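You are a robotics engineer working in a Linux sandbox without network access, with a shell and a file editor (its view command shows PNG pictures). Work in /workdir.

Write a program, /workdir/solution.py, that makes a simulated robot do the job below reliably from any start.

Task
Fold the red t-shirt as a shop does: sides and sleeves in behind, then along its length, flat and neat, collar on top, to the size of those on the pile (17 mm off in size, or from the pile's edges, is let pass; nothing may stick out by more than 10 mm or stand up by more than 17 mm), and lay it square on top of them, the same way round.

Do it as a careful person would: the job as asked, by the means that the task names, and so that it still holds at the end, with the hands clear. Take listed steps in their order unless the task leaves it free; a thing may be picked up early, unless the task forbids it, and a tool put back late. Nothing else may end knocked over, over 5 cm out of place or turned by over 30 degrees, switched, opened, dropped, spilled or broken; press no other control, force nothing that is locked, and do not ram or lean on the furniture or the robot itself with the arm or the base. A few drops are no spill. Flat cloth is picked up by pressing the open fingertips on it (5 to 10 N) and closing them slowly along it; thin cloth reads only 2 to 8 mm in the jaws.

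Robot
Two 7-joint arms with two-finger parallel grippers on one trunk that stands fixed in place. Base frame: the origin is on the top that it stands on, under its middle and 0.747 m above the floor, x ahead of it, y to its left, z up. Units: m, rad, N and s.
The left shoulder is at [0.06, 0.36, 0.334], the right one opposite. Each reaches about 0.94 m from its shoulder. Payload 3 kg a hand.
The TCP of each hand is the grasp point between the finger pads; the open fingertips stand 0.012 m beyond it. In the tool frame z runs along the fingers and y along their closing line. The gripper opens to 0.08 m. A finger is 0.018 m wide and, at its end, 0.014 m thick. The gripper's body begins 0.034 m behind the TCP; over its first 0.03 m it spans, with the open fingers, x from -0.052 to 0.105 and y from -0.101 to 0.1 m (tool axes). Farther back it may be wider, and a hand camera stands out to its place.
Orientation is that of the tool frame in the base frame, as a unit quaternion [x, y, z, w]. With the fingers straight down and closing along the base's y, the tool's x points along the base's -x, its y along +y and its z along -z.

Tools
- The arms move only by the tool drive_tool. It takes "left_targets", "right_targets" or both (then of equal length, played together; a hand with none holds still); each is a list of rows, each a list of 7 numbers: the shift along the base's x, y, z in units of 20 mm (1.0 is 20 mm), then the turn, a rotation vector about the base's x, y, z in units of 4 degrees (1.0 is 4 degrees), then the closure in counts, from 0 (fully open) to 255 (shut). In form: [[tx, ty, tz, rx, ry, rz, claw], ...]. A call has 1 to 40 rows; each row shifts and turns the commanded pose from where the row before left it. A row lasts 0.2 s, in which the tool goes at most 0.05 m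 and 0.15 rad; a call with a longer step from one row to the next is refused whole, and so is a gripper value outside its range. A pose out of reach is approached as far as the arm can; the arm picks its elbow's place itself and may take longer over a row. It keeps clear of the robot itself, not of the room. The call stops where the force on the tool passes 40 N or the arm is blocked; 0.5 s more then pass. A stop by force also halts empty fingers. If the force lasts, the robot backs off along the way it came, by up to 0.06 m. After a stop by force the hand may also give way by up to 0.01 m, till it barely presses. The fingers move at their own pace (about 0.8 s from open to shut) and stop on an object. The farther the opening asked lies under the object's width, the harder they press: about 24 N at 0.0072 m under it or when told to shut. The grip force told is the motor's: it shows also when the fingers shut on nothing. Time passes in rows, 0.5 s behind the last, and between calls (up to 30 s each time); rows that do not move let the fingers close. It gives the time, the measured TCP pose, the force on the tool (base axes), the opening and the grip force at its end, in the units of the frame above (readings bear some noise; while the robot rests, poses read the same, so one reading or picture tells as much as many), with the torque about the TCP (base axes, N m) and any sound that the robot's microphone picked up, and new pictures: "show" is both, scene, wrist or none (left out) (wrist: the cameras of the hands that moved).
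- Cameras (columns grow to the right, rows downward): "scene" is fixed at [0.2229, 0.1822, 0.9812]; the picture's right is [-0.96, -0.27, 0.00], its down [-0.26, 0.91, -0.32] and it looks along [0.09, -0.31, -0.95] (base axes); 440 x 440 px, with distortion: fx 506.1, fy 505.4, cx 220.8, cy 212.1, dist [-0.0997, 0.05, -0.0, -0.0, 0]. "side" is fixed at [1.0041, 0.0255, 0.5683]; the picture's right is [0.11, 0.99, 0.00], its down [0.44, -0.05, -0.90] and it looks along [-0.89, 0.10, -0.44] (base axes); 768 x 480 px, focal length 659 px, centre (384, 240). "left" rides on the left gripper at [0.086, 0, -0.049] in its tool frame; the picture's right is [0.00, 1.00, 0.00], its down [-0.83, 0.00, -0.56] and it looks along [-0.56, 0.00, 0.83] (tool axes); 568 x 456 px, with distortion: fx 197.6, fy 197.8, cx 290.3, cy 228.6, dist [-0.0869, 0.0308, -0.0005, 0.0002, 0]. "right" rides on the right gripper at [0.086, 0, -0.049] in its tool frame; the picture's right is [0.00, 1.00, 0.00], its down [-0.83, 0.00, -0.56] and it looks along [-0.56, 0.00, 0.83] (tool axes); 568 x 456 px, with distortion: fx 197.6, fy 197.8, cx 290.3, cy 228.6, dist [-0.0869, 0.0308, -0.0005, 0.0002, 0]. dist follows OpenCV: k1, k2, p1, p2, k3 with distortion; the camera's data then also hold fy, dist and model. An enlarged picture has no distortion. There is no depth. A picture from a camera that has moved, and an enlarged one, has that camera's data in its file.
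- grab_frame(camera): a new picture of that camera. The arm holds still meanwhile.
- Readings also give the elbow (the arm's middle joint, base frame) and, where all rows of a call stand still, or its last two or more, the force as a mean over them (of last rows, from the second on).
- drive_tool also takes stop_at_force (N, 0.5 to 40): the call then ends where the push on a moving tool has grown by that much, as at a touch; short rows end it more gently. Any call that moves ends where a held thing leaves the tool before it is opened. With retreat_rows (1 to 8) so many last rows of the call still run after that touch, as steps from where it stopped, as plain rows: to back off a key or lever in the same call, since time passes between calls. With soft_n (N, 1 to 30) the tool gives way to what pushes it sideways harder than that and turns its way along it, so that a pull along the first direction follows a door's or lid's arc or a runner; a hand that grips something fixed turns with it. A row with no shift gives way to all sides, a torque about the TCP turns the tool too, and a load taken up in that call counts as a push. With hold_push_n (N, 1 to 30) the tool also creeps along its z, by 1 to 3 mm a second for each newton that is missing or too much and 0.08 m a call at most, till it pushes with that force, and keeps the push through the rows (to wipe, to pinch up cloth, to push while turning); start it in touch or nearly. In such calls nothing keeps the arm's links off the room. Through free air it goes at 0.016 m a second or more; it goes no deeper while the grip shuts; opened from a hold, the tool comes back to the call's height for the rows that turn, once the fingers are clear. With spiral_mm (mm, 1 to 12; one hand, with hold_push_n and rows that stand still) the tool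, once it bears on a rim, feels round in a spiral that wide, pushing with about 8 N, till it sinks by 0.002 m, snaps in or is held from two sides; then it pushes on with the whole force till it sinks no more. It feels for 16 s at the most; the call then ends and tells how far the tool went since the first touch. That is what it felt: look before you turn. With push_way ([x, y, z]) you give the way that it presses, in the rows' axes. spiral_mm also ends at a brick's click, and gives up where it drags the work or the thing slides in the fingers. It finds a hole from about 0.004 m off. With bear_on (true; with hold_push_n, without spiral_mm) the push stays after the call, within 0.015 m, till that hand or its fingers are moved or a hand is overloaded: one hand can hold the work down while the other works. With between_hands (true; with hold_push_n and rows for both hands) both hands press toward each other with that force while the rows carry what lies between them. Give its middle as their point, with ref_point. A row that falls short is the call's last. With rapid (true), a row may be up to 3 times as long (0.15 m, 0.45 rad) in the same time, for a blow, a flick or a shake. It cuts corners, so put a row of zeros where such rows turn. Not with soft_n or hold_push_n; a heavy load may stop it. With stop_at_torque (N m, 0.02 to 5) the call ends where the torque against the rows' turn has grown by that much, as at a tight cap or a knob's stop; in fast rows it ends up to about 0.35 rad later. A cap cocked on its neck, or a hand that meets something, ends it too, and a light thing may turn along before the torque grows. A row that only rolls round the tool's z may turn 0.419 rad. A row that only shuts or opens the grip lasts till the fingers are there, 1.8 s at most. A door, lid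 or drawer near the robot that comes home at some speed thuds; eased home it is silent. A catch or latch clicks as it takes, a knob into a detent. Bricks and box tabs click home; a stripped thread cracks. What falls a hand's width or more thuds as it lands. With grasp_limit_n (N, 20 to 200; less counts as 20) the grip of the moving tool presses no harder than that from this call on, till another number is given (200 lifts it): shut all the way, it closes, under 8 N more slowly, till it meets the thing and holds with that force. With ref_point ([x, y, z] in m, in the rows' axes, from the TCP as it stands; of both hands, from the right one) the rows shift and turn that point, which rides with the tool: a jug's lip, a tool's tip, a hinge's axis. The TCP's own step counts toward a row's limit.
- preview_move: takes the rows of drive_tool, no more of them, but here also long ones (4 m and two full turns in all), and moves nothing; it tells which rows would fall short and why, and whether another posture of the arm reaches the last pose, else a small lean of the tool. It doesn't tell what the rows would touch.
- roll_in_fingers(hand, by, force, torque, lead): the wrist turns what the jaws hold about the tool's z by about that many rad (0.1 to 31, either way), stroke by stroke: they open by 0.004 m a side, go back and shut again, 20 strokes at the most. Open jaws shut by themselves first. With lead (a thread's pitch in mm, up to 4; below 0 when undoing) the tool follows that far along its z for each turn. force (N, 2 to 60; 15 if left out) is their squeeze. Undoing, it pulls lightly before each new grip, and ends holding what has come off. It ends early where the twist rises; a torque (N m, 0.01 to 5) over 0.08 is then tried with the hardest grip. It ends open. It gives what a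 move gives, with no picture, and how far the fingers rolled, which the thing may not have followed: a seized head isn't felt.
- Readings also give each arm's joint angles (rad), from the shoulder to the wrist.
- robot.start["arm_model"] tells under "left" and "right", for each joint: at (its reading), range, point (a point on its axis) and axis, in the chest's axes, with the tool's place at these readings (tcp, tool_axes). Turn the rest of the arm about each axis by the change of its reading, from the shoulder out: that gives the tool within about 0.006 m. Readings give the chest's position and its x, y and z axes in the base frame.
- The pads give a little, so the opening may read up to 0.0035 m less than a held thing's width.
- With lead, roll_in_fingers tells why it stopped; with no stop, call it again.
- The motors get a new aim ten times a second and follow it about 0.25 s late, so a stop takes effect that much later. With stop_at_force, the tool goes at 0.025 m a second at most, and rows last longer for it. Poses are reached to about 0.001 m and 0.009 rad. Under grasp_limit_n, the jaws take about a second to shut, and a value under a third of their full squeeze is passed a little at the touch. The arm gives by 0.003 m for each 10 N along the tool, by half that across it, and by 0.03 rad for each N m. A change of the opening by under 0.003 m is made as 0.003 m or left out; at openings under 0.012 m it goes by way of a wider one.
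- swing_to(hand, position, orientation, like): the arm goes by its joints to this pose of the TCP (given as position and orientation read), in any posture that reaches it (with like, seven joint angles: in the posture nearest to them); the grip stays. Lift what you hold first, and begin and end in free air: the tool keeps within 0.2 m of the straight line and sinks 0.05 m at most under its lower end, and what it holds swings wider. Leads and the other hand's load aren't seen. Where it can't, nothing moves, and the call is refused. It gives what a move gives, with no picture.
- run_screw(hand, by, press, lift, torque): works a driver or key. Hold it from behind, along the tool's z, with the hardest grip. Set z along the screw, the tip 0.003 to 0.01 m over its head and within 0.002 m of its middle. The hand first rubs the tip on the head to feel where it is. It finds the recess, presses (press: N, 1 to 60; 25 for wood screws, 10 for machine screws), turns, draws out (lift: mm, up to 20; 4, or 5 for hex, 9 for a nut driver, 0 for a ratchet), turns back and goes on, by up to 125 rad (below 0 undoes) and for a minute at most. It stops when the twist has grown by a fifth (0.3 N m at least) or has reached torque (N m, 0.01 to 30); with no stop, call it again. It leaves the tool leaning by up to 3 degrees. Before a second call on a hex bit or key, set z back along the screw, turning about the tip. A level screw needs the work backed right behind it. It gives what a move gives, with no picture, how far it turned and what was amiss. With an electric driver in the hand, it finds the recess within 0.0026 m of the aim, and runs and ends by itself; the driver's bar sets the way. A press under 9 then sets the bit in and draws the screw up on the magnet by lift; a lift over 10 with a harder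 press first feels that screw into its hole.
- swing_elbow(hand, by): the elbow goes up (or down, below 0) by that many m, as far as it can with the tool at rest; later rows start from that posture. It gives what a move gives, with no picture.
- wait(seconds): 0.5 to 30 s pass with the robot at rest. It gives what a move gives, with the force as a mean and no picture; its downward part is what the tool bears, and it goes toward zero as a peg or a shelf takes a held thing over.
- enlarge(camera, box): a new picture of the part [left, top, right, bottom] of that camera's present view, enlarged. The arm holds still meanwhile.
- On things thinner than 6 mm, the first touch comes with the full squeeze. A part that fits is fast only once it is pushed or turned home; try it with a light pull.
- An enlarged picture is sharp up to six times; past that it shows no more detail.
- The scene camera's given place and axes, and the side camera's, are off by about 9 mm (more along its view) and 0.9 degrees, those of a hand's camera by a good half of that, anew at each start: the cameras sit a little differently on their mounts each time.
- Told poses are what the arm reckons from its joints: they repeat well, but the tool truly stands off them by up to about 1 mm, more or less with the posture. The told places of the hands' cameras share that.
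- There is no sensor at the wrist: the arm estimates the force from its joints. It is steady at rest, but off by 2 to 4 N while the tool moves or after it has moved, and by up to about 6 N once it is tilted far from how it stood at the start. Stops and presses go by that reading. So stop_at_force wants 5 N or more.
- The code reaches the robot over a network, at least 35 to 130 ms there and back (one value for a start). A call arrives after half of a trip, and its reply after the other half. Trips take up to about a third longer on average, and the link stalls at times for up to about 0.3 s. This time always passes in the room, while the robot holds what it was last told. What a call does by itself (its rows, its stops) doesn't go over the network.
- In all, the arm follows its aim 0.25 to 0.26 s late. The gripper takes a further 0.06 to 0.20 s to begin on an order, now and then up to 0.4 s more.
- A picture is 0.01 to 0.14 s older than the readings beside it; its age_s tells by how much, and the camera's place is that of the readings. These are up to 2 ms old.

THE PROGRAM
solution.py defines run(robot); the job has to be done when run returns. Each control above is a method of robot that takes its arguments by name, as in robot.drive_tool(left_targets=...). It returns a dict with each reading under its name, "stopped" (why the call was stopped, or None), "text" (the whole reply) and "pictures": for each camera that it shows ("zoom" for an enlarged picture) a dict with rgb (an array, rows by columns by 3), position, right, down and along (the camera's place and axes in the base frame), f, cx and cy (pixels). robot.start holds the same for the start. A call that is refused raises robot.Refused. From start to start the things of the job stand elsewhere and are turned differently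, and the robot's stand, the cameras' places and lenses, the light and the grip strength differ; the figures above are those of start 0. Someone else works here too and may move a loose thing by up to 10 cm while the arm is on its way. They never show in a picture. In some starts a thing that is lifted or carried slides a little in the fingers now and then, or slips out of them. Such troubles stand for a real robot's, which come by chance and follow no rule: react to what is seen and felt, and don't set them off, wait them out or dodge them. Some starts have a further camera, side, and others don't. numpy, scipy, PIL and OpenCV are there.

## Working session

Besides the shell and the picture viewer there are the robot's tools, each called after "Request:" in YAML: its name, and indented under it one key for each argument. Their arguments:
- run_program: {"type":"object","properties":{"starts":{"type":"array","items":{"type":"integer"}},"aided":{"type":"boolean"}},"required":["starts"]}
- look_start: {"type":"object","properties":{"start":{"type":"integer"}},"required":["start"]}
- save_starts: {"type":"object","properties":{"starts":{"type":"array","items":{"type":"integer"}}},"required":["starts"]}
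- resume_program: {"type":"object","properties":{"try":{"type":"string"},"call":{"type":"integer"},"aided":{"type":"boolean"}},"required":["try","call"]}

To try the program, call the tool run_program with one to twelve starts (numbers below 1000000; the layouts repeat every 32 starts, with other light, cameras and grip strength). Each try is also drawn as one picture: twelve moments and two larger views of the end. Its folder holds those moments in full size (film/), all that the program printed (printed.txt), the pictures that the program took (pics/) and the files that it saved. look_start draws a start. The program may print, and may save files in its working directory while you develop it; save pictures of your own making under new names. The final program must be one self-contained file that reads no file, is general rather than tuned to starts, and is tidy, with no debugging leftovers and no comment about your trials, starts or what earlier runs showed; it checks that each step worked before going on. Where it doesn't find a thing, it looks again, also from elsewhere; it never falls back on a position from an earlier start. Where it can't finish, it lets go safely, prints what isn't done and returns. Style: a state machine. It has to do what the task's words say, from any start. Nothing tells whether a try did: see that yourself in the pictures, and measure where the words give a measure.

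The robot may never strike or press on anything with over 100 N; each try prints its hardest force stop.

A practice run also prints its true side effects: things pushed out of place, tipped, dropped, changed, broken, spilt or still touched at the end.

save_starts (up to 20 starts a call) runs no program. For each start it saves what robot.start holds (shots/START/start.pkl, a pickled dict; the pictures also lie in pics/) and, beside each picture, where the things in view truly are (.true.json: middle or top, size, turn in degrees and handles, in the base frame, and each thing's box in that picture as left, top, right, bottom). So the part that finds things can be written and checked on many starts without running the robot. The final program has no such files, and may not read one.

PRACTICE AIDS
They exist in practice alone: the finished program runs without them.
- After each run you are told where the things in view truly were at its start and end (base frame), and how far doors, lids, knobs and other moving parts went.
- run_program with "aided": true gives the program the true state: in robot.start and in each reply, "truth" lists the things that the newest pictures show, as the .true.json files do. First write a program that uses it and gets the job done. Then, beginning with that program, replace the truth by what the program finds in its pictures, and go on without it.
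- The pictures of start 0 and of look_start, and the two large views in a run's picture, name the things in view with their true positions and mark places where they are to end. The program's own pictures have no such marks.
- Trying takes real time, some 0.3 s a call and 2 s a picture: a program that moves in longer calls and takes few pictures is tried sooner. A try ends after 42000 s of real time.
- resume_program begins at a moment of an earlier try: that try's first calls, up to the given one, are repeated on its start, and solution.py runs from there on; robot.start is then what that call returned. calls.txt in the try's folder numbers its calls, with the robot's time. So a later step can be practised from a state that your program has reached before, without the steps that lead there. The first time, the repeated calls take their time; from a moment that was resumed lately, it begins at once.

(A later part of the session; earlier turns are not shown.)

```bash
cd /workdir/dev; cat m40_hands.py
```

```text
# ----------------------------------------------------------------------------------------------
# Handling cloth
# ----------------------------------------------------------------------------------------------

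HOVER = 0.09
WORK_AREA = ((-0.1, -0.75), (0.75, 0.75))


class Grip:
    """Where to pinch, along which heading the fingers close, and by how many degrees that may be off."""

    def __init__(self, place, closing, play=12, opening=0.03):
        self.place, self.closing, self.play, self.opening = np.asarray(place, float), closing, play, opening


def part(ways, first, last=None):
    return {hand: w[first:last] for hand, w in ways.items()}


def tip_rise(pitch):
    """How high the middle of a pitched fingertip stands when its edge touches."""
    return 0.008 * abs(math.sin(math.radians(pitch)))


def excess(*amounts):
    """The sum of the squares of those amounts that are above zero, in square centimetres."""
    return sum(np.maximum(0, 100 * amount) ** 2 for amount in amounts)


class Bench:
    """The robot at its table: looks, finds room, and pinches, carries and lets go of cloth."""

    def __init__(self, robot):
        self.robot, self.body = robot, Body(robot)
        self.table = self.pile = None
        self.camera_shifts = {hand: np.zeros(3) for hand in HANDS}

    # Looking

    def picture(self, hand, data=None):
        picture = Picture(data or self.robot.grab_frame(camera=hand)["pictures"][hand])
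        picture.position += rotation(self.body.now[hand].pose) @ self.camera_shifts[hand]
        return picture

    def enlarged(self, hand, picture, points):
        pixels = np.clip(picture.project(points), 0, picture.size)
        box = np.r_[pixels.min(axis=0), pixels.max(axis=0)].astype(int)
        if (box[2:] - box[:2]).min() < 20:
            return picture
        return self.picture(hand, self.robot.enlarge(camera=hand, box=box.tolist())["pictures"]["zoom"])

    def go(self, ways):
        """Takes empty hands to these waypoints, one for each."""
        ways = {h: [w] for h, w in ways.items() if norm(self.body.now[h].pose[:3] - w.tip) > 0.01}
        if ways:
            self.check(self.body.begin(self.body.plan([ways])))

    def rest(self, hands=HANDS):
        self.go({h: Way(rest_place(h), 0, 18, give=EXACT) for h in hands})

    def stand_aside(self, hand):
        self.go({hand: Way(np.array([0.31, 0.58 * SIDE[hand], 0.3]), 40 * SIDE[hand], 10, give=EXACT)})

    def look(self, thickness=0.005):
        """The outline of the red shirt on the table, seen by both hands."""
        self.rest()
        height = self.table.height + thickness
        pictures = {h: self.picture(h) for h in HANDS}
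        rough = Outline(pictures.values(), is_red, height, self.table, Grid(*WORK_AREA, 0.005))
        if rough.area < 0.008:
            raise Lost("the red t-shirt is not in sight")
        low, high = rough.points.min(axis=0) - 0.05, rough.points.max(axis=0) + 0.05
        corners = np.array([[x, y, height] for x in (low[0], high[0]) for y in (low[1], high[1])])
        pictures = [self.enlarged(h, p, corners) for h, p in pictures.items()]
        return Outline(pictures, is_red, height, self.table, Grid(low, high, 0.0015))

    def look_down(self, hand, place, height):
        """A close picture of this place from straight above."""
        bearing = heading(place - self.body.arms[hand].foot)
        self.check(self.body.begin(self.body.plan([
            {hand: [Way(at(place + 0.063 * direction(yaw), height + 0.25), yaw, 18, give=EXACT)]}
            for yaw in bearing + np.array([0, 30, -30, 70, -70])])))
        corners = np.array([at(place + 0.2 * direction(a), height) for a in range(0, 360, 30)])
        return self.enlarged(hand, self.picture(hand), corners)

    def unmoved(self, outline, hand, place):
        """Whether the hand's camera still sees the outline round this place."""
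        grid = Grid(place[:2] - 0.08, place[:2] + 0.08, 0.002)
        picture = self.picture(hand)
        rgb, seen = grid.flatten(picture, outline.height)
        seen &= picture.unhidden(np.dstack([grid.xy, np.full(grid.shape, outline.height)])) & outline.shows(grid.xy)
        depth = outline.depth(grid.xy)
        inside, outside = seen & (depth > 0.006), seen & (depth < -0.02)
        if not outside.any():
            return True
        red = is_red(*tones(rgb, outside))
        return (inside & ~red).sum() <= 0.15 * inside.sum() and (outside & red).sum() <= 0.15 * outside.sum()

    # Finding room

    def awkward(self, hand, xy, height):
        """A rough price for bringing the fingertips to these places."""
        arms = self.body.arms
        own, other, mast = (np.linalg.norm(xy - p, axis=-1) for p in (arms[hand].foot, arms[OTHER[hand]].foot, 0))
        amounts = [np.interp(height, [0.1, 0.33], [0.235, 0.15]) - own, own - 0.74, 0.22 - other,
                   np.interp(height, [0.1, 0.2], [0.16, 0.13]) - mast, (0.1 - self.pile.beside(xy)) * (height < 0.04)]
        return (excess(*amounts, *[xy @ normal + 0.12 - far for normal, far in self.body.walls])
                + 0.05 * (height < 0.1) * excess(0.31 - own, 0.25 - mast))

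    def crowded(self, xy, margin=0.0, overhang=0.0):
        """A rough price for laying cloth at these places."""
        return excess(0.015 + margin - overhang - self.table.inset(xy),
                      *[0.03 + margin + xy @ outward - far for outward, far in self.table.sides],
                      0.015 + margin - self.pile.beside(xy),
                      0.075 + margin - np.linalg.norm(xy, axis=-1),
                      margin - box_distance(np.stack([xy[..., 0], np.abs(xy[..., 1])], -1) - PLATE, PLATE_HALF))

    def sites(self, angles, cloth, hands, price=None, count=3):
        """The frames that leave the most room, each with its price.

        In the frame's own axes, cloth lists places with the overhang allowed there, and hands lists
        each hand's places with their heights. price adds to that, by origin and angle.
        """
        origins = Grid((0.0, -0.5), (0.68, 0.5), 0.0125).xy.reshape(-1, 2)
        angles, cloth = np.array(angles, float), np.array(cloth, float)
        prices = np.zeros((len(angles), len(origins)))
        for row, angle in zip(prices, angles):
            turn = Frame((0, 0), angle)
            row += self.crowded(origins[:, None] + turn.place(cloth[:, :2]), overhang=cloth[:, 2]).sum(axis=1)
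            row += price(origins, angle) if price else 0
            good = row < row.min() + 150
            for hand, places in hands.items():
                places = np.array(places, float)
                row[good] += self.awkward(hand, origins[good, None] + turn.place(places[:, :2]), places[:, 2]).sum(axis=1)
            row[~good] = np.inf
        found = []
        while len(found) < count and np.isfinite(prices.min()):
            i, j = np.unravel_index(prices.argmin(), prices.shape)
            found.append((prices[i, j], Frame(origins[j], angles[i])))
            prices[np.ix_(np.abs(wrap(angles - angles[i])) < 12, np.linalg.norm(origins - origins[j], axis=1) < 0.03)] = np.inf
        return found

    def open_place(self, hand):
        """The middle of the free part of the table."""
        ring = [[*(0.15 * direction(a)), 0] for a in range(0, 360, 45)]
        return self.sites([0], ring, {hand: [[0, 0, 0]]},
                          lambda origins, _: 20 * np.linalg.norm(origins - [0.32, 0], axis=1), 1)[0][1].origin

    # Moving

    @staticmethod
    def check(stopped):
        if stopped:
            raise Trouble(f"a move was stopped: {stopped}")

    def pinching(self, grips, carry, level=None):
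        """The ways to take these grips, carry them along these waypoints and let go: one for each turn of the hands."""
        level, choices = self.table.height if level is None else level, []
        for hand, grip in grips.items():
            bearing = heading(grip.place - self.body.arms[hand].foot)
            end = next(way.tip for way in reversed(carry[hand]) if way.tip is not None)
            leave = [Way(claw=claw_for(grip.opening)), Way(end + 0.03 * UP),
                     Way(end + 0.05 * UP + 0.06 * unit(rest_place(hand) - end), give=FREE)]
            choices.append([[Way(at(grip.place, level + HOVER), bearing + turn, give=(grip.play, 20, 0)),
                             Way(at(grip.place, level + 0.03)), Way(at(grip.place, level), claw=claw_for(grip.opening))]
                            + carry[hand] + leave
                            for turn in sorted((wrap(grip.closing + k - bearing) for k in (90, -90)), key=abs)])
        return [dict(zip(grips, ways)) for ways in itertools.product(*choices)]

    def folding(self, spans, closing, thickness, opening=0.028):
        """The ways to fold with both hands. Each span is a place to pinch and the place to lay it on."""
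        def arc(start, end):
            middle, level = (start + end) / 2, self.table.height + 0.008
            ways = [Way(at(middle + (start - middle) * math.cos(a), level + 0.75 * norm(start - middle) * math.sin(a)),
                        speed=0.15) for a in np.radians([45, 90, 135])]
            ways[1].give = (15, 20, 20)
            return ways + [Way(at(end, self.table.height + thickness), give=(15, 20, 5), speed=0.12)]

        orders = sorted((dict(zip(HANDS, np.array(order))) for order in (spans, spans[::-1])),
                        key=lambda order: sum(self.awkward(h, span, 0).sum() - 20 * SIDE[h] * span[0, 1]
                                              for h, span in order.items()))
        return [ways for order in orders for ways in self.pinching(
            {h: Grip(span[0], closing, 15, opening) for h, span in order.items()},
            {h: arc(*span) for h, span in order.items()})]

    def sliding(self, places, frame, goal):
        """The ways to slide cloth from one frame to another with both hands, on two of these places of its own."""
        turn, middle = wrap(goal.angle - frame.angle), places.mean(axis=0)
        steps = int(abs(turn) // 15) + 1
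        paths = np.array([Frame((1 - share) * frame.place(middle) + share * goal.place(middle),
                                frame.angle + share * turn).place(places - middle) for share in np.linspace(0, 1, steps + 1)])
        left, right = ((self.awkward(h, paths, 0) + excess(0.035 - self.table.inset(paths))).max(axis=0) for h in HANDS)
        apart = paths[:, :, None] - paths[:, None]
        prices = left[:, None] + right + (0.3 * excess(0.24 - np.linalg.norm(apart, axis=-1))
                                          + 0.02 * excess(0.15 - apart[..., 1])).max(axis=0)
        options = []
        for pair in zip(*np.unravel_index(np.argsort(prices, axis=None)[:9:4], prices.shape)):
            options += self.pinching(
                {h: Grip(paths[0, i], heading(paths[:, i].mean(axis=0) - self.body.arms[h].foot) + 90 - turn / 2, 60, 0.02)
                 for h, i in zip(HANDS, pair)},
                {h: [Way(at(place, self.table.height), spin=turn / steps, speed=0.1) for place in paths[1:, i]]
                 for h, i in zip(HANDS, pair)})
        return options

    def holds(self, hand):
        return self.body.now[hand].claw == SHUT and self.body.opening(hand) > 0.0008

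    def yielded(self, hand):
        """By how much the arm gives under its push."""
        return self.body.tip(hand)[2] - self.body.now[hand].pose[2]

    def press(self, ways, thickness):
        """Goes gently down toward these waypoints till the fingertips bear on cloth of at most this thickness."""
        body = self.body
        floors = {h: w.tip + (tip_rise(w.pitch) - 0.002) * UP for h, w in ways.items()}
        steps = {h: [Way(floors[h] + (thickness + left) * UP, claw=w.claw, speed=speed)
                     for left, speed in ((0.022, 0.15), (0.007, 0.04), (0.0, 0.012))] for h, w in ways.items()}
        while steps:
            self.check(body.move(steps))
            steps = {h: [Way(at(floor, max(floor[2], body.now[h].pose[2] - 0.005)), speed=0.013)] for h, floor in floors.items()
                     if self.yielded(h) < 0.002 and body.now[h].pose[2] > floor[2] + 0.0005}

    def touch(self, plan, outline, thickness):
        """Sets the fingertips on the cloth as planned, unless it has been moved. Gives the places for a light push."""
        body, ways = self.body, plan.ways
        self.check(body.begin(plan))
        if not all(self.unmoved(outline, hand, w[2].tip) for hand, w in ways.items()):
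            raise Trouble("the t-shirt is no longer where it was seen")
        self.press({h: w[2] for h, w in ways.items()}, thickness)
        return {h: body.now[h].pose[:3] + max(0, self.yielded(h) - 0.003) * UP for h in ways}

    def pinch(self, plan, outline, thickness):
        """Takes the grips of a plan. Gives the rest of the plan."""
        self.check(self.body.move({h: [Way(tip), Way(claw=SHUT), Way(tip + 0.011 * UP)]
                                   for h, tip in self.touch(plan, outline, thickness).items()}))
        if not all(self.holds(hand) for hand in plan.ways):
            raise Trouble("a pinch took no cloth")
        return part(plan.ways, 3)

    def push(self, plan, outline, thickness):
        """Slides the cloth under the open fingertips along a plan."""
        self.check(self.body.move({
            h: [Way(tip)] + [Way(at(w.tip, tip[2]), w.yaw, speed=w.speed) for w in plan.ways[h][3:-3]]
            + [Way(w.tip + (tip[2] - plan.ways[h][2].tip[2]) * UP, w.yaw, w.pitch, w.roll, EXACT) for w in plan.ways[h][-2:]]
            for h, tip in self.touch(plan, outline, thickness).items()}))

    def carry(self, ways):
        """Carries the pinched cloth along the rest of a plan and lets go of it."""
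        self.check(self.body.move(part(ways, 0, -3)))
        if not all(self.holds(hand) for hand in ways):
            raise Trouble("the cloth slipped out of the fingers")
        self.check(self.body.move(part(ways, -3)))

    def try_moves(self, moves):
        """Makes the first of these moves that there is room for."""
        for ways in moves:
            try:
                return self.body.move(ways)
            except NoWay:
                continue
        return None

    def let_go(self):
        """Puts down on the table whatever is held, opens the hands and lifts them clear."""
        body, level = self.body, self.table.height
        holding = [h for h in HANDS if self.holds(h)]
        if holding and max(body.tip(h)[2] for h in holding) > level + 0.05:
            middle = np.mean([body.tip(h) for h in holding], axis=0)
            shift = at(self.open_place(holding[0]) - middle[:2], 0)
            self.try_moves({h: [Way(body.tip(h) + share * shift, give=FREE),
                                Way(at(body.tip(h) + share * shift, level + height), give=FREE)] for h in holding}
                           for height in (0.05, 0.1) for share in (1.0, 0.7, 0.4))
        body.move({h: [Way(claw=claw_for(0.04))] for h in HANDS})
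        for hand in sorted(HANDS, key=lambda h: -body.tip(h)[2]):
            tip = body.tip(hand)
            if tip[2] < level + 0.15:
                outward = at(unit(tip[:2] - body.arms[hand].foot), 0)
                self.try_moves({hand: [Way(tip + 0.02 * UP), Way(at(tip + shift, level + 0.18), give=FREE)]}
                               for shift in (0 * UP, 0.05 * outward, np.array([0.1, 0, 0]), -0.08 * outward))
```

```bash
cd /workdir/dev; cat m50_job.py; cat mk.py
```

```text
# ----------------------------------------------------------------------------------------------
# The job, as a state machine: each state does one step and gives the state that follows.
# ----------------------------------------------------------------------------------------------

WIDTH, SIDE_DRIFT, LENGTH_DRIFT = 0.186, 0.008, 0.008
MOST_TROUBLES, MOST_UNFOLDS = 12, 16


class Job:
    def __init__(self, robot):
        self.bench = Bench(robot)
        self.body = self.bench.body
        self.outline = self.frame = None
        self.released, self.shaken_out = {}, False
        self.troubles = self.unfolds = 0
        self.resume = self.survey
        self.undone = "the t-shirt is not folded"

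    def run(self):
        state = self.resume
        while state:
            try:
                state = state()
            except Trouble as trouble:
                print(f"{state.__name__}: {trouble}")
                self.troubles += 1
                if isinstance(trouble, Untidy):
                    self.resume = self.inspect
                state = self.recover if self.troubles < MOST_TROUBLES else self.give_up

    def recover(self):
        self.bench.let_go()
        return self.resume

    def give_up(self):
        try:
            self.bench.let_go()
        except Trouble as trouble:
            print(f"letting go: {trouble}")
        print(f"Not done: {self.undone}.")

    # Getting to know the place

    def survey(self):
        """Finds the table's edge and the pile from high up."""
        bench, body = self.bench, self.body
        balls = np.vstack([body.arms[h].balls(body.now[h].q) for h in HANDS])
        bench.go({h: Way(np.array([0.375, 0.3 * SIDE[h], 0.49]), 0, 22, give=EXACT) for h in HANDS})
        pictures = [bench.picture(h) for h in HANDS]
        table = bench.table = Table(pictures)
        # The room beyond the edge counts as free only where the arms stood in it at the start.
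        open_ahead = (np.tile(BALL_RADII, 2) - table.inset(balls)).max() > 0.03
        behind = max(-table.normal @ arm.foot for arm in body.arms.values())
        body.walls = [(table.normal, table.far + (0.35 if open_ahead else 0.0)), (-table.normal, behind + 0.28)]
        body.pile = bench.pile = Pile(pictures, table)
        self.resume = self.gauge
        return self.gauge

    def gauge(self):
        """Touches a bare spot of the table with each hand, and sets its camera right by the fingertips."""
        bench, body = self.bench, self.body
        cloth = bench.look(0.02).points[::40]
        ring = [[*(0.1 * direction(a)), 0] for a in range(0, 360, 45)]
        heights = []
        for hand in HANDS:
            def price(origins, _):
                gaps = np.linalg.norm(origins[:, None] - cloth, axis=2).min(axis=1)
                return excess(0.12 - gaps) + 10 * np.linalg.norm(origins - [0.4, 0.1 * SIDE[hand]], axis=1)

            spot = bench.sites([0], ring, {hand: [[0, 0, 0]]}, price, 1)[0][1].origin
            plan = body.plan([{hand: [Way(at(spot, HOVER), heading(spot - body.arms[hand].foot), give=(30, 10, 0), claw=0),
                                      Way(at(spot, 0.012)), Way(at(spot, -0.025), speed=0.01), Way(at(spot, HOVER))]}])
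            bench.check(body.begin(plan) or body.move(part(plan.ways, 0, 2)))
            self.set_camera(hand)
            if not body.move(part(plan.ways, 2, 3), stop_at_force=6):
                raise Trouble("the table top was not felt")
            heights.append(body.tip(hand)[2] - tip_rise(body.now[hand].pose[4]))
            bench.check(body.move(part(plan.ways, 3)))
            bench.rest()
        body.table = bench.table.height = float(np.mean(heights))
        self.resume = self.inspect
        return self.inspect

    def set_camera(self, hand):
        pose = self.body.now[hand].pose
        around = pose[:3] + np.array([[x, y, 0] for x in (-0.03, 0.025) for y in (-0.07, 0.07)]) @ rotation(pose).T
        self.bench.camera_shifts[hand] += camera_shift(self.bench.enlarged(hand, self.bench.picture(hand), around), pose)

    # Spreading the shirt out

    def inspect(self):
        """Looks at the unfolded shirt and chooses the next step."""
        self.resume, self.edges = self.inspect, {}
        outline = self.outline = self.bench.look()
        points = pattern()
        frame = self.frame = outline.fit(points)
        agreement = outline.agreement(frame.place(points), 0.012)
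        self.unfolds += 1
        if self.unfolds > MOST_UNFOLDS:
            return self.give_up
        if agreement[points[:, 0] < 0.12].mean() > 0.7 and abs(frame.scale[1] - 1) < 0.1:
            if outline.printed > 0.0015:
                return self.turn_round
            if self.shaken_out and agreement[points[:, 0] > 0.39].mean() > 0.4:
                return self.fold_side
            return self.lay_by_hem
        return self.spread if self.far_corners() else self.draw_out

    def far_corners(self):
        """The two corners farthest apart, the left one first, other than the two that were held last."""
        hull = cv2.convexHull(self.outline.points.astype(np.float32))[:, 0]
        pairs = [(a, b) for a, b in itertools.permutations(hull, 2) if a[1] > b[1] + 0.1 and norm(a - b) > 0.41]
        if len(self.released) == 2:
            pairs = [p for p in pairs if max(norm(c - self.released[h]) for h, c in zip(HANDS, p)) > 0.15]
        return max(pairs, key=lambda p: norm(p[0] - p[1]), default=None)

    def handle(self, plan, thickness):
        self.released, self.shaken_out = {}, False
        self.bench.carry(self.bench.pinch(plan, self.outline, thickness))
        self.released = {hand: ways[-3].tip[:2] for hand, ways in plan.ways.items()}

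    def lead_corner(self):
        """The corner to draw the shirt out by, and the hand for it: opposite the one held last, if there is any."""
        if len(self.released) == 1:
            (hand, place), = self.released.items()
            return self.outline.farthest(place), OTHER[hand]
        return self.outline.farthest(self.outline.middle), "right"

    def gather(self):
        """Drags the heap to the free part of the table."""
        bench, level, outline = self.bench, self.bench.table.height, self.outline
        inner = outline.points[outline.depth(outline.points) > 0.5 * outline.depths[outline.mask].max()][::10]
        places = {h: inner[np.argmin(bench.awkward(h, inner, 0) - 30 * outline.depth(inner))] for h in HANDS}
        hand = min(HANDS, key=lambda h: bench.awkward(h, places[h], 0) - SIDE[h] * places[h][1])
        place, goal = places[hand], bench.open_place(hand)
        bench.stand_aside(OTHER[hand])
        self.handle(self.body.plan(bench.pinching(
            {hand: Grip(place, heading(place - self.body.arms[hand].foot) + 90, 60, 0.05)},
            {hand: [Way(at(place, level + 0.06)), Way(at(goal, level + 0.06), give=FREE), Way(at(goal, level + 0.04))]})), 0.03)
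        self.released = {}
        return self.inspect

    def draw_out(self):
        """Lifts the shirt by one corner and lays it down at full length, which shows the corner opposite."""
        return self.draw(*self.lead_corner())

    def turn_round(self):
        """Draws the shirt out with its sides changed over, so that it comes to lie on its other face next time."""
        return self.draw(max(self.sleeve_ends(), key=lambda end: end[1]), "right")

    def sleeve_ends(self):
        own = self.frame.own(self.outline.points)
        return [self.outline.points[np.argmax(side * own[:, 1] + 0.1 * own[:, 0])] for side in (1, -1)]

    def draw(self, corner, hand):
        bench, level = self.bench, self.bench.table.height
        place, outward = self.outline.tip(corner, 0.012)
        if bench.awkward(hand, place, 0) + bench.crowded(place, 0.01) > 4:
            return self.gather
        bench.stand_aside(OTHER[hand])
        cloth = [[along, side * wide, 0] for along, wide in ((0, 0.07), (0.12, 0.11), (0.3, 0.1), (0.52, 0.02))
                 for side in (1, -1)]
        hands = {hand: [[-0.03, 0, 0.53], [0.52, 0, 0]], OTHER[hand]: [[0, 0, 0]]}
        across = 90 * SIDE[hand]
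        options = []
        for _, site in bench.sites(across + np.arange(-45, 46, 5), cloth, hands, lambda origins, angle: (
                ((angle - across) / 30) ** 2 + 0.1 * excess(-SIDE[hand] * origins[:, 1] - 0.22)
                + 10 * np.linalg.norm(origins + 0.26 * direction(angle) - [0.33, 0], axis=1))):
            ways = [Way(at((place + self.outline.middle) / 2, level + 0.2), give=FREE),
                    Way(at(site.place([-0.03, 0]), level + 0.53), give=FREE), Way(rows=2),
                    Way(at(site.place([0.08, 0]), level + 0.42), give=FREE),
                    Way(at(site.place([0.45, 0]), level + 0.07), give=FREE),
                    Way(at(site.place([0.52, 0]), level + 0.02), give=FREE)]
            options += bench.pinching({hand: Grip(place, outward + 90, 12, 0.032)}, {hand: ways})
        try:
            plan = self.body.plan(options)
        except NoWay:
            return self.gather
        self.handle(plan, 0.008)
        return self.inspect

    def spread(self):
        """Hangs the shirt between two corners and lays it down away from the robot."""
        bench, level = self.bench, self.bench.table.height
        grips = {h: Grip(*self.outline.tip(corner, 0.016), 45, 0.036) for h, corner in zip(HANDS, self.far_corners())}
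        apart = norm(grips["left"].place - grips["right"].place)
        half = np.clip(0.44, apart + 0.005, apart + 0.05) / 2
        cloth = [[along, side * wide, overhang] for side in (1, -1)
                 for along, wide, overhang in ((0, 0, 0), (0, 0.16, 0), (0.15, 0.17, 0), (0.33, 0.22, 0.09))]
        hands = {h: [[-0.04, SIDE[h] * half, 0.35], [0.3, SIDE[h] * half, 0.02], [0, SIDE[h] * 0.15, 0]] for h in HANDS}
        options = []
        for _, site in bench.sites(range(-30, 31, 5), cloth, hands, lambda origins, angle: (
                (angle / 15) ** 2 + 20 * np.linalg.norm(origins - [0.16, 0], axis=1)), 2):
            room = min(bench.table.inset(site.place([0, side * half])) for side in (1, -1))
            end = min(0.33, (room - 0.04) / (site.axes[0] @ bench.table.normal))
            ways = {h: [Way(at(site.place([0.12, SIDE[h] * half]), level + 0.37), give=FREE),
                        Way(at(site.place([-0.04, SIDE[h] * half]), level + 0.37), give=FREE, speed=0.2), Way(rows=2),
                        Way(at(site.place([0.07, SIDE[h] * half]), level + 0.28), give=FREE),
                        Way(at(site.place([end, SIDE[h] * half]), level + 0.37 - end), give=FREE),
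                        Way(at(site.place([end, SIDE[h] * half]), level + 0.02))] for h in HANDS}
            options += bench.pinching(grips, ways)
        self.handle(self.body.plan(options, 25), 0.008)
        return self.inspect

    def lay_by_hem(self):
        """Hangs the shirt from its hem, so that the collar falls open, and lays it down toward the robot.

        It is first dabbed on its other face, which leaves the sleeves curled upward instead of under.
        """
        bench, level, frame = self.bench, self.bench.table.height, self.frame
        own = frame.own(self.outline.points)
        corners = [frame.place(own[np.argmax(side * own[:, 1] - own[:, 0])] + [0.01, -0.013 * side]) for side in (1, -1)]
        corners.sort(key=lambda corner: -corner[1])
        angle = heading(corners[0] - corners[1]) - 90
        grips = {h: Grip(corner, angle + 30 * SIDE[h], 35) for h, corner in zip(HANDS, corners)}
        half = norm(corners[0] - corners[1]) / 2
        cloth = [[along, side * wide, overhang] for side in (1, -1) for along, wide, overhang in (
            (0, 0, 0), (0, BODY, 0), (0.15, BODY, 0), (0.25, 0.2, 0), (*SLEEVE_TIP, 0.03), (0.42, 0.09, 0.07))]
        hands = {h: [[0.01, SIDE[h] * half, 0.02], [0.46, SIDE[h] * half, 0.45]] for h in HANDS}
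        path = [(0.2, 0.25), (0.24, 0.45), (0.33, 0.36), (0.46, 0.22), (0.46, 0.45), (0.46, 0.45), (0.36, 0.36),
                (0.06, 0.06), (0.01, 0.012)]
        options = []
        for _, site in bench.sites(range(-40, 41, 5), cloth, hands, lambda origins, angle: (angle / 20) ** 2):
            ways = {h: [Way(at(site.place([along, SIDE[h] * half]), level + height), give=(15, 40, 30))
                        for along, height in path] for h in HANDS}
            for first, *_ in ways.values():
                first.spin = wrap(site.angle - angle)
            options += bench.pinching(grips, ways)
        self.handle(self.body.plan(options, 25), 0.002)
        self.shaken_out = True
        return self.inspect

    # Folding

    def shape(self):
        return pattern(self.edges.get(-1, -1.0), self.edges.get(1, 1.0))

    def check_folds(self):
        """Finds the shirt as it should lie by now, measures its side folds and chooses the next fold."""
        self.resume = self.check_folds
        outline = self.outline = self.bench.look()
        fitted = outline.fit(self.shape(), self.frame.angle + np.arange(-60, 61, 4))
        frame = self.frame = Frame(fitted.origin, fitted.angle)
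        self.creases = {}
        for side, wanted in self.edges.items():
            edge = outline.edge(frame, 1, side, 0.02, 0.39)
            self.creases[side] = np.poly1d(np.polyfit(*edge.T, 1))
            if np.abs(edge[:, 1] - wanted).max() > 0.025:
                raise Untidy("a side fold is not straight")
        return self.fold_side if len(self.edges) < 2 else self.fold_length

    def side_spans(self, side):
        """Where to pinch the hem and the sleeve of one side, and where to lay them, in the shirt's own axes."""
        own, spans = self.frame.own(self.outline.points) * [1, side], []
        for place in (own[np.argmax(own[:, 1] - own[:, 0])] + [0.012, -0.009],
                      own[np.argmax(own[:, 1] - 0.3 * np.abs(own[:, 0] - SLEEVE_TIP[0]))] + [-0.003, -0.012]):
            crease = side * self.creases[-side](place[0]) + WIDTH if self.edges else WIDTH / 2
            spans.append([place, [place[0], 2 * (crease + SIDE_DRIFT) - place[1]]])
        return np.array(spans) * [1, side]

    def fold_side(self):
        """Folds a side in over the back, sleeve and all."""
        self.frame = Frame(self.frame.origin, self.frame.angle)
        spans = {side: self.side_spans(side) for side in (1, -1) if side not in self.edges}
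        side = min(spans, key=lambda s: self.fold_price(self.frame.place(spans[s])))
        plan = self.plan_fold(spans[side], 90, 0.014)
        if plan is None:
            return self.slide
        self.handle(plan, 0.002)
        self.edges[side] = spans[side][..., 1].mean() - side * SIDE_DRIFT
        return self.check_folds

    def fold_length(self):
        """Folds the upper half back over the lower one, so that the collar comes to lie on top."""
        top = self.outline.edge(self.frame, 0, 1, self.creases[-1](0.4), self.creases[1](0.4))
        crease = top[:, 0].max() - PACKET[0]
        spans = []
        for side in (1, -1):
            across = self.creases[side](0.4) - side * 0.016
            along = np.interp(across, top[:, 1], top[:, 0]) - 0.01
            landing = 2 * (crease + LENGTH_DRIFT) - along
            spans.append([[along, across], [landing, across + np.mean([c(landing) - c(along) for c in self.creases.values()])]])
        plan = self.plan_fold(np.array(spans), 0, 0.02)
        if plan is None:
            return self.slide
        self.handle(plan, 0.008)
        self.frame = Frame(self.frame.place([crease, np.mean(list(self.edges.values()))]), self.frame.angle + 180)
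        return self.check_packet

    def fold_price(self, spans):
        """A rough price for a fold with these spans; leading axes are kept."""
        prices = []
        for left, right in itertools.permutations(np.moveaxis(spans, -3, 0)):
            prices.append(self.bench.awkward("left", left, 0) + self.bench.awkward("right", right, 0)
                          + 0.05 * excess(right[..., 1] - left[..., 1] - 0.04))
        return np.min(np.sum(prices, axis=-1), axis=0) + 4 * excess(0.022 - self.bench.table.inset(spans)).sum(axis=(-1, -2))

    def plan_fold(self, spans, closing, thickness):
        """The plan for a fold. Where there is no room for it, gives None and sets the goal to slide the shirt to."""
        bench, frame = self.bench, self.frame

        def planned(site):
            try:
                return self.body.plan(bench.folding(site.place(spans), site.angle + closing, thickness), 30)
            except NoWay:
                return None

        plan = planned(frame) if bench.table.inset(frame.place(spans)).min() > 0.012 else None
        if plan is not None:
            return plan
        cloth = self.shape()[::10]
        middle = cloth.mean(axis=0)

        def price(origins, angle):
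            turn = Frame((0, 0), angle)
            shifts = origins + turn.place(middle) - frame.place(middle)
            halfway = Frame(frame.place(middle), (angle + frame.angle) / 2).place(cloth - middle) + shifts[:, None] / 2
            return (self.fold_price(origins[:, None, None] + turn.place(spans)) + ((angle - frame.angle) / 40) ** 2
                    + 0.02 * excess(np.linalg.norm(shifts, axis=1)) + bench.crowded(halfway, -0.01, 0.1).sum(axis=1))

        overhangs = np.full(len(cloth), 0.06 * (len(self.edges) < 2))
        for _, self.goal in bench.sites(frame.angle + np.arange(-90, 91, 6), np.c_[cloth, overhangs], {}, price, 5):
            if planned(self.goal) is not None:
                return None
        raise NoWay("there is no room for the next fold")

    def slide(self):
        """Slides the flat shirt to where there is room for the next fold."""
        places = self.frame.own(self.outline.grid.xy[::20, ::20].reshape(-1, 2))
        places = places[(self.outline.depth(self.frame.place(places)) > 0.03) & (places[:, 0] < 0.38)]
        self.bench.push(self.body.plan(self.bench.sliding(places, self.frame, self.goal), 20), self.outline,
                        0.002 + 0.005 * len(self.edges))
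        self.frame = self.goal
        return self.check_folds

    def check_packet(self):
        self.resume = self.check_packet
        outline = self.outline = self.bench.look(0.014)
        self.frame = outline.fit(packet_pattern(), self.frame.angle + np.arange(-40, 41, 4))
        return None


def run(robot):
    Job(robot).run()
"""mk.py [final] | [CONF-expr] [TRY n] [extra.py]: builds solution.py (n = Spy number of a move call with a snapshot)"""
import sys,glob,pickle,zlib,base64,os,re
os.chdir('/workdir/dev'); src=''.join(open(f).read() for f in sorted(glob.glob('m[0-9]*.py'))); a=sys.argv[1:]
if a[:1]!=['final']:
    snaps={}; extra=''.join(open(x).read() for x in a if x.endswith('.py')); a=[x for x in a if not x.endswith('.py')]
    if len(a)>2:
        d=pickle.load(open(f'../runs/{a[1]}/snaps.pkl','rb'))[int(a[2])]; snaps[d['t']]=base64.b64encode(zlib.compress(pickle.dumps(d))).decode()
        L=pickle.load(open(f'../runs/{a[1]}/log.pkl','rb')); n=len(open(f'../runs/{a[1]}/calls.txt').read().strip().split('\n')); print('resume',a[1],'at call',n-len(L)+int(a[2]),d['state'])
    src+=open('x_dev.py').read()+open('x_run.py').read()+extra+f'\nCONF=dict({a[0] if a else ""})\nSNAPS={snaps!r}\n'
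open('../solution.py','w').write(src)
```

```bash
cd /workdir/dev; cat x_dev.py x_run.py ld.py ov.py; cat e19.py; cat c1.py; ls ../runs | tail -20
```

```text
# ---- development helpers (not part of the final program) ----
import time, pickle
class Spy:
    """logs every call"""
    def __init__(s, robot):
        s._r=robot; s.start=robot.start; s.Refused=robot.Refused; s.n=0; s.moved=0; s.t0=time.time(); s.T=None; s.log=[]
        s._see(robot.start)
    def _see(s,r):
        for t in r.get('truth') or []:
            if t['name']=='red t-shirt': s.T=t
    def __getattr__(s,name):
        f=getattr(s._r,name)
        def g(**kw):
            r=f(**kw); s.n+=1; s._see(r)
            if name in('drive_tool','swing_to'): s.moved=s.n
            e={k:v for k,v in r.items() if k not in('pictures',)}; e['call']=name; e['n']=s.n; e['kw']=kw; e['wall']=time.time()-s.t0
            s.log.append(e); pickle.dump(s.log,open('log.pkl','wb'))
            for c,p in (r.get('pictures') or {}).items():
                d={k:v for k,v in p.items() if k!='rgb'}; d['jpg']=cv2.imencode('.jpg',p['rgb'][:,:,::-1],[cv2.IMWRITE_JPEG_QUALITY,97,cv2.IMWRITE_JPEG_SAMPLING_FACTOR,cv2.IMWRITE_JPEG_SAMPLING_FACTOR_444])[1]; d['kw']={k:v for k,v in kw.items() if 'targets' not in k}
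                pickle.dump(d,open(f'p{s.n:03d}_{c}.pkl','wb'))
            if r.get('stopped') and 'as much as was asked' not in r['stopped']: note('STOP',s.n,r['stopped'])
            for x in r['text'].split('\n'):
                if 'leant' in x or 'out of reach' in x or 'sound' in x: note('TEXT',s.n,x)
            return r
        return g
_notes=[]
def note(*a):
    _notes.append(' '.join(str(np.round(x,3).tolist()) if isinstance(x,(np.ndarray,float)) else str(x) for x in a)); open('notes.txt','w').write('\n'.join(_notes)+'\n')
def rep(b,tag):
    r=b.robot; l=b.last; T=r.T
    note(f'#{r.n}',tag,'t',l['t'],'w',round(time.time()-r.t0),*[f"| {h[0]} {np.round(l[h+'_position'],3).tolist()} F{l[h+'_ft_force']} o{l[h+'_opening']}" for h in HANDS])
    if T: note('     ',T['own_corners'],T['neck'],T['lies_open'],T['top_z'])
    return T


# ---- development harness ----
import base64, zlib, traceback
def _enc(o):
    if isinstance(o,(Table,Pile,Frame)): return ('@',type(o).__name__,_enc(o.__dict__))
    if isinstance(o,dict): return {k:_enc(v) for k,v in o.items()}
    return o
def _dec(o):
    if isinstance(o,tuple) and len(o)==3 and isinstance(o[0],str) and o[0]=='@':
        x=object.__new__(globals()[o[1]]); x.__dict__.update(_dec(o[2])); return x
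    if isinstance(o,dict): return {k:_dec(v) for k,v in o.items()}
    return o
class Halt(Exception): pass
def run(robot):
    r=Spy(robot); job=Job(r); b=job.body; snaps={}; counts={}; r.job=job
    for key,blob in SNAPS.items():
        if len(SNAPS)==1 or abs(key-robot.start['t'])<1e-6:
            d=_dec(pickle.loads(zlib.decompress(base64.b64decode(blob))))
            job.__dict__.update(d['job']); job.bench.__dict__.update(d['bench']); b.walls=d['walls']; b.table=job.bench.table.height; b.pile=job.bench.pile
            for h in HANDS: b.now[h].claw=d['claw'][h]
            job.resume=getattr(job,CONF.get('state') or d['state'])
    def wrapstate(name):
        f=getattr(Job,name)
        def g(self):
            counts[name]=counts.get(name,0)+1
            if self.bench.pile is not None:
                snaps.setdefault(r.moved,_enc(dict(state=name,job={k:v for k,v in self.__dict__.items() if k not in('bench','body','outline','resume')},claw={h:b.now[h].claw for h in HANDS},
                    bench={k:v for k,v in self.bench.__dict__.items() if k not in('robot','body')},walls=b.walls,t=b.last['t'])))
                pickle.dump(snaps,open('snaps.pkl','wb'))
            T=r.T; note(f'#{r.n} (m{r.moved}) {name} t',b.last['t'],'w',round(time.time()-r.t0),*(['open',T['lies_open'],'top',T['top_z']] if T else []))
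            if counts[name]>CONF.get('most',{}).get(name,999) or b.last['t']-robot.start['t']>CONF.get('seconds',1e9) and name not in CONF.get('free',()): raise Halt
            return f(self)
        g.__name__=name; setattr(Job,name,g)
    for name in STATES:
        if hasattr(Job,name): wrapstate(name)
    job.resume=getattr(job,job.resume.__name__)
    plan0=Body.plan
    def plan(self,options,*enough):
        t=time.time()
        try: P=plan0(self,options,*enough)
        except NoWay as e: note('   noplan',len(options),e); raise
        if len(next(iter(P.ways.values())))>1: note('   plan',P.index,'of',len(options),'cost',round(P.cost,1),'s',round(time.time()-t,1),*[f'{h[0]} {np.round(w[2].tip[:2],3).tolist()}{[round(a) for a in (w[2].yaw,w[2].pitch)]}->{np.round(w[-3].tip,3).tolist()}{[round(a) for a in (w[-3].yaw,w[-3].pitch,w[-3].roll)]}' for h,w in P.ways.items() if len(w)>2])
        return P
    Body.plan=plan
    move0=Body.move
    def move(self,ways,**k):
        if any(w.claw==SHUT for v in ways.values() for w in v): note('   press',*[f"{h[0]} z{self.tip(h)[2]-self.table-tip_rise(self.now[h].pose[4]):.4f} y{job.bench.yielded(h):.4f} F{self.last[h+'_ft_force']}" for h in ways])
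        n=len(next(iter(ways.values())))
        if CONF.get('film') and n>4 and 'side' in robot.start['pictures'] and all(w.give==EXACT for v in ways.values() for w in v):
            for i in range(0,n,CONF['film']):
                s=move0(self,part(ways,i,i+CONF['film']),**k); r.grab_frame(camera='side')
                if s: return s
            return s
        s=move0(self,ways,**k)
        if any(w.claw==SHUT for v in ways.values() for w in v): note('   shut',*[self.opening(h) for h in ways])
        if 'stop_at_force' in k: note('   touch',*[f"{h[0]} {np.round(self.tip(h),4).tolist()} F{self.last[h+'_ft_force']}" for h in ways])
        return s
    Body.move=move
    globals()['print']=lambda *a:(note('PRINT',*a),__import__('builtins').print(*a))
    try: CONF.get('go',Job.run)(job)
    except Halt: note('HALT')
    except Exception: note('CRASH',traceback.format_exc()); raise
    note('END t',b.last['t'],'w',round(time.time()-r.t0))
STATES='survey gauge measure_pile inspect gather draw_out turn_round spread lay_by_hem lay_by_shoulders fold_side check_folds slide fold_length check_packet carry check_pile nudge search recover give_up finish'.split()
"""loads the program's modules and saved pictures"""
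import glob,types,pickle,cv2,numpy as np,sys,os
from scipy.spatial.transform import Rotation
S=types.ModuleType('S'); exec(compile(''.join(open(f).read() for f in sorted(glob.glob('/workdir/dev/m[0-9]*.py'))),'S','exec'),S.__dict__)
def raw(f):
    d=pickle.load(open(f,'rb')); d['rgb']=cv2.imdecode(d['jpg'],1)[:,:,::-1]; return d
def pic(f): return S.Picture(raw(f))
def log(run): return pickle.load(open(f'/workdir/runs/{run}/log.pkl','rb'))
def pose(e,h):
    R=Rotation.from_quat(e[h+'_orientation']).as_matrix(); y,p,r=Rotation.from_matrix(R@S.FINGERS_DOWN).as_euler('ZYX',degrees=True)
    return np.r_[np.array(e[h+'_position'])+0.012*R[:,2],y,p,-r]
def dec(o):
    if isinstance(o,tuple) and len(o)==3 and isinstance(o[0],str) and o[0]=='@':
        x=object.__new__(getattr(S,o[1])); x.__dict__.update(dec(o[2])); return x
    if isinstance(o,dict): return {k:dec(v) for k,v in o.items()}
    return o
def snaps(run): return dec(pickle.load(open(f'/workdir/runs/{run}/snaps.pkl','rb')))
def sheet(ims,cols,w,h,out='/workdir/v/a.png'):
    rows=(len(ims)+cols-1)//cols; o=np.zeros((rows*h,cols*w,3),np.uint8)
    for i,im in enumerate(ims):
        im,txt=im if isinstance(im,tuple) else (im,'')
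        s=min(w/im.shape[1],h/im.shape[0]); im=cv2.resize(np.ascontiguousarray(im),(int(im.shape[1]*s),int(im.shape[0]*s)),interpolation=cv2.INTER_AREA)
        for k,t in enumerate(txt.split('\n')): cv2.putText(im,t,(3,13+14*k),0,0.42,(0,0,0),3); cv2.putText(im,t,(3,13+14*k),0,0.42,(255,255,0),1)
        o[i//cols*h:i//cols*h+im.shape[0],i%cols*w:i%cols*w+im.shape[1]]=im
    cv2.imwrite(out,o[:,:,::-1])
"""ov.py run... : every look of these runs, rectified, with outline, truth and the following pinch"""
from ld import *
def looks(run):
    L=log(run); sn=snaps(run); out=[]
    for i,e in enumerate(L):
        if e['call']=='enlarge' and L[i-1]['call']=='enlarge' :
            k=max([k for k in sn if k<=e['n']],default=min(sn)); b=sn[k]['bench']; ps=[]
            for j in(i-1,i):
                h=L[j]['kw']['camera']; p=pic(f'/workdir/runs/{run}/p{j+1:03d}_zoom.pkl'); m=[x for x in L[:j] if h+'_orientation' in x]
                if m: p.position+=S.rotation(pose(m[-1],h))@b['camera_shifts'][h]
                ps.append(p)
            T=[t for x in L[:i+1] for t in x.get('truth') or [] if t['name']=='red t-shirt']
            grips=[]
            for x in L[i+1:]:
                if x['call']=='enlarge': break
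                hs=[h for h in S.HANDS if x['kw'].get(h+'_targets') and x['kw'][h+'_targets'][-1][6]==255]
                if hs: grips=[pose(x,h) for h in hs]; break
            out.append((e['n'],ps,b,T[-1] if T else None,grips))
    return out
def draw(ps,b,T,grips,half=None,fit=True):
    tb=b['table']; z=tb.height+0.005
    r=S.Outline(ps,S.is_red,z,tb,S.Grid(*S.WORK_AREA,0.005)); lo,hi=r.points.min(0),r.points.max(0); half=half or (hi-lo).max()/2+0.04; c=(lo+hi)/2
    o=S.Outline(ps,S.is_red,z,tb,S.Grid(lo-.05,hi+.05,0.0015)); g=S.Grid(c-half,c+half,half/300)
    p=min(ps,key=lambda p:S.norm(p.position[:2]-c)); im=g.flatten(p,z)[0].copy()
    px=lambda xy:np.int32(g.index(xy)[...,::-1]*8)
    for k in cv2.findContours(o.mask.astype(np.uint8),0,1)[0]: cv2.polylines(im,[px(o.grid.low+k[:,0,::-1]*o.grid.cell)],1,(0,255,0),1,cv2.LINE_AA,3)
    if T:
        for i,q in enumerate(T['own_corners']+[T['neck']]): cv2.circle(im,tuple(px(q[:2])),24,(0,0,255),-1,8,3)
    for P in grips:
        d=S.direction(P[3]+90)*0.018; cv2.line(im,tuple(px(P[:2]-d)),tuple(px(P[:2]+d)),(0,255,255),2,8,3)
    im=np.ascontiguousarray(im[::-1,::-1])
    if T:
        for i,q in enumerate(T['own_corners']+[T['neck']]): cv2.putText(im,'0123N'[i],tuple(600-px(q[:2])//8+4),0,0.6,(0,0,255),2)
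    return im,o
if __name__=='__main__':
    ims=[]
    for a in sys.argv[2:]:
        run,*sel=a.split(':'); ls=looks(run)
        for n,ps,b,T,grips in ([ls[int(i)] for i in sel[0].split(',') if -len(ls)<=int(i)<len(ls)] if sel else ls[1:]):
            im,o=draw(ps,b,T,grips); ims.append((im,f'{run} #{n} A{o.area:.3f}'+(f" open {T['lies_open']} top {T['top_z']-b['table'].height:.3f}" if T else '')))
    c=int(sys.argv[1]); w=min(600,1500//c); sheet(ims,c,w,w)
def carry(x,h,p,ang,close,q,ang2,top,L=0.215,tilt=0):
    b=x.b; zt=x.zt; u=direction(ang2); turn=wrap(ang2-ang)
    ways=[Way(at(p-0.05*direction(ang),zt+0.15),give=(5,10,10)),Way(at(p-0.08*direction(ang),top+L+0.07),give=(10,20,20))]
    w=x.pinch({h:(p,ang+close)},{h:ways},op=0.034,lift=0.015,give=(2,20,0))
    b.move(w); x.side()
    yaw=b.now[h].pose[3]+turn
    P=b.plan([{h:[Way(at(q-(L-0.02)*u,top+L+0.07),yaw,give=(5,30,30)),Way(rows=3),
          Way(at(q-(L-0.04)*u,top+L-0.03),give=(5,20,20),speed=0.15),Way(at(q-0.07*u,top+0.09),give=(5,20,20),speed=0.15),Way(at(q,top+0.008),yaw,give=(1,10,5),speed=0.12),
          Way(claw=claw_for(0.04)),Way(at(q,top+0.035)),Way(at(q,top+0.14),give=FREE)]}])
    note('plan',P.cost,np.array([[v.yaw,v.pitch,v.roll] for v in P.ways[h]]).round())
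    b.begin(P); w=P.ways; x.side(); b.move(part(w,1,3)); x.side(); b.move(part(w,3,5)); x.side(); rep(b,'laid')
    b.move(part(w,5))
def go(robot):
    x=X(robot,-0.004); b=x.b; zt=x.zt
    u=direction(-19); q=np.array([0.279,0.497])+0.1*u
    carry(x,'left',np.array([0.322,0.002]),4,0,q,-19,0.055)
    b.begin(b.plan([{'left':[Way([0.36,0.48,0.36],0,28,give=EXACT)]}])); x.zoom('left',(0.28,0.5),0.17,0.06); x.side(); rep(b,'end')
def go(job):
    b=job.body; r=job.bench.robot; job.survey(); job.gauge(); lv=b.table; h='right'
    def rd(tag): note('  ',tag,f"z{b.tip(h)[2]-lv-tip_rise(b.now[h].pose[4]):.4f} y{job.bench.yielded(h):.4f} F{b.last[h+'_ft_force'][2]}")
    for xy,yaw,pitch in(((0.36,-0.285),5,17),((0.3,-0.3),14,28),((0.44,-0.2),20,0)):
        xy=np.array(xy); z=lv+tip_rise(pitch); note('AT',xy,pitch)
        job.bench.go({h:Way(at(xy,z+0.05),yaw,pitch,give=EXACT,claw=claw_for(0.03))})
        b.move({h:[Way(at(xy,z+0.004),speed=0.05)]}); rd('free')
        for d in (0.001,0,-0.001,-0.002,-0.003):
            if b.move({h:[Way(at(xy,z+d),speed=0.008)]}): break
            F=[b.last[h+'_ft_force'][2]]
            for k in range(3 if d<0 else 0): b.move({h:[Way(b.now[h].pose[:3]+[0,0,1e-5])]}); F.append(b.last[h+'_ft_force'][2])
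            rd(f'd{d} {F}')
        b.move({h:[Way(at(xy,z+0.004),speed=0.05)]})
        b.move({h:[Way(rows=5)]},hold_push_n=6); rd('hold6')
        b.move({h:[Way(claw=int(c)) for c in np.linspace(claw_for(0.03),SHUT,7)]},hold_push_n=6); rd('hold6 shut')
        b.move({h:[Way(at(xy,z+0.05),claw=claw_for(0.03))]})
029_start36
029_start37
029_start38
029_start43
029_start46
030_start32
030_start36
030_start37
030_start38
030_start43
030_start46
031_start32
031_start33
031_start35
031_start36
031_start39
031_start54
032_start32
032_start33
032_start54
```

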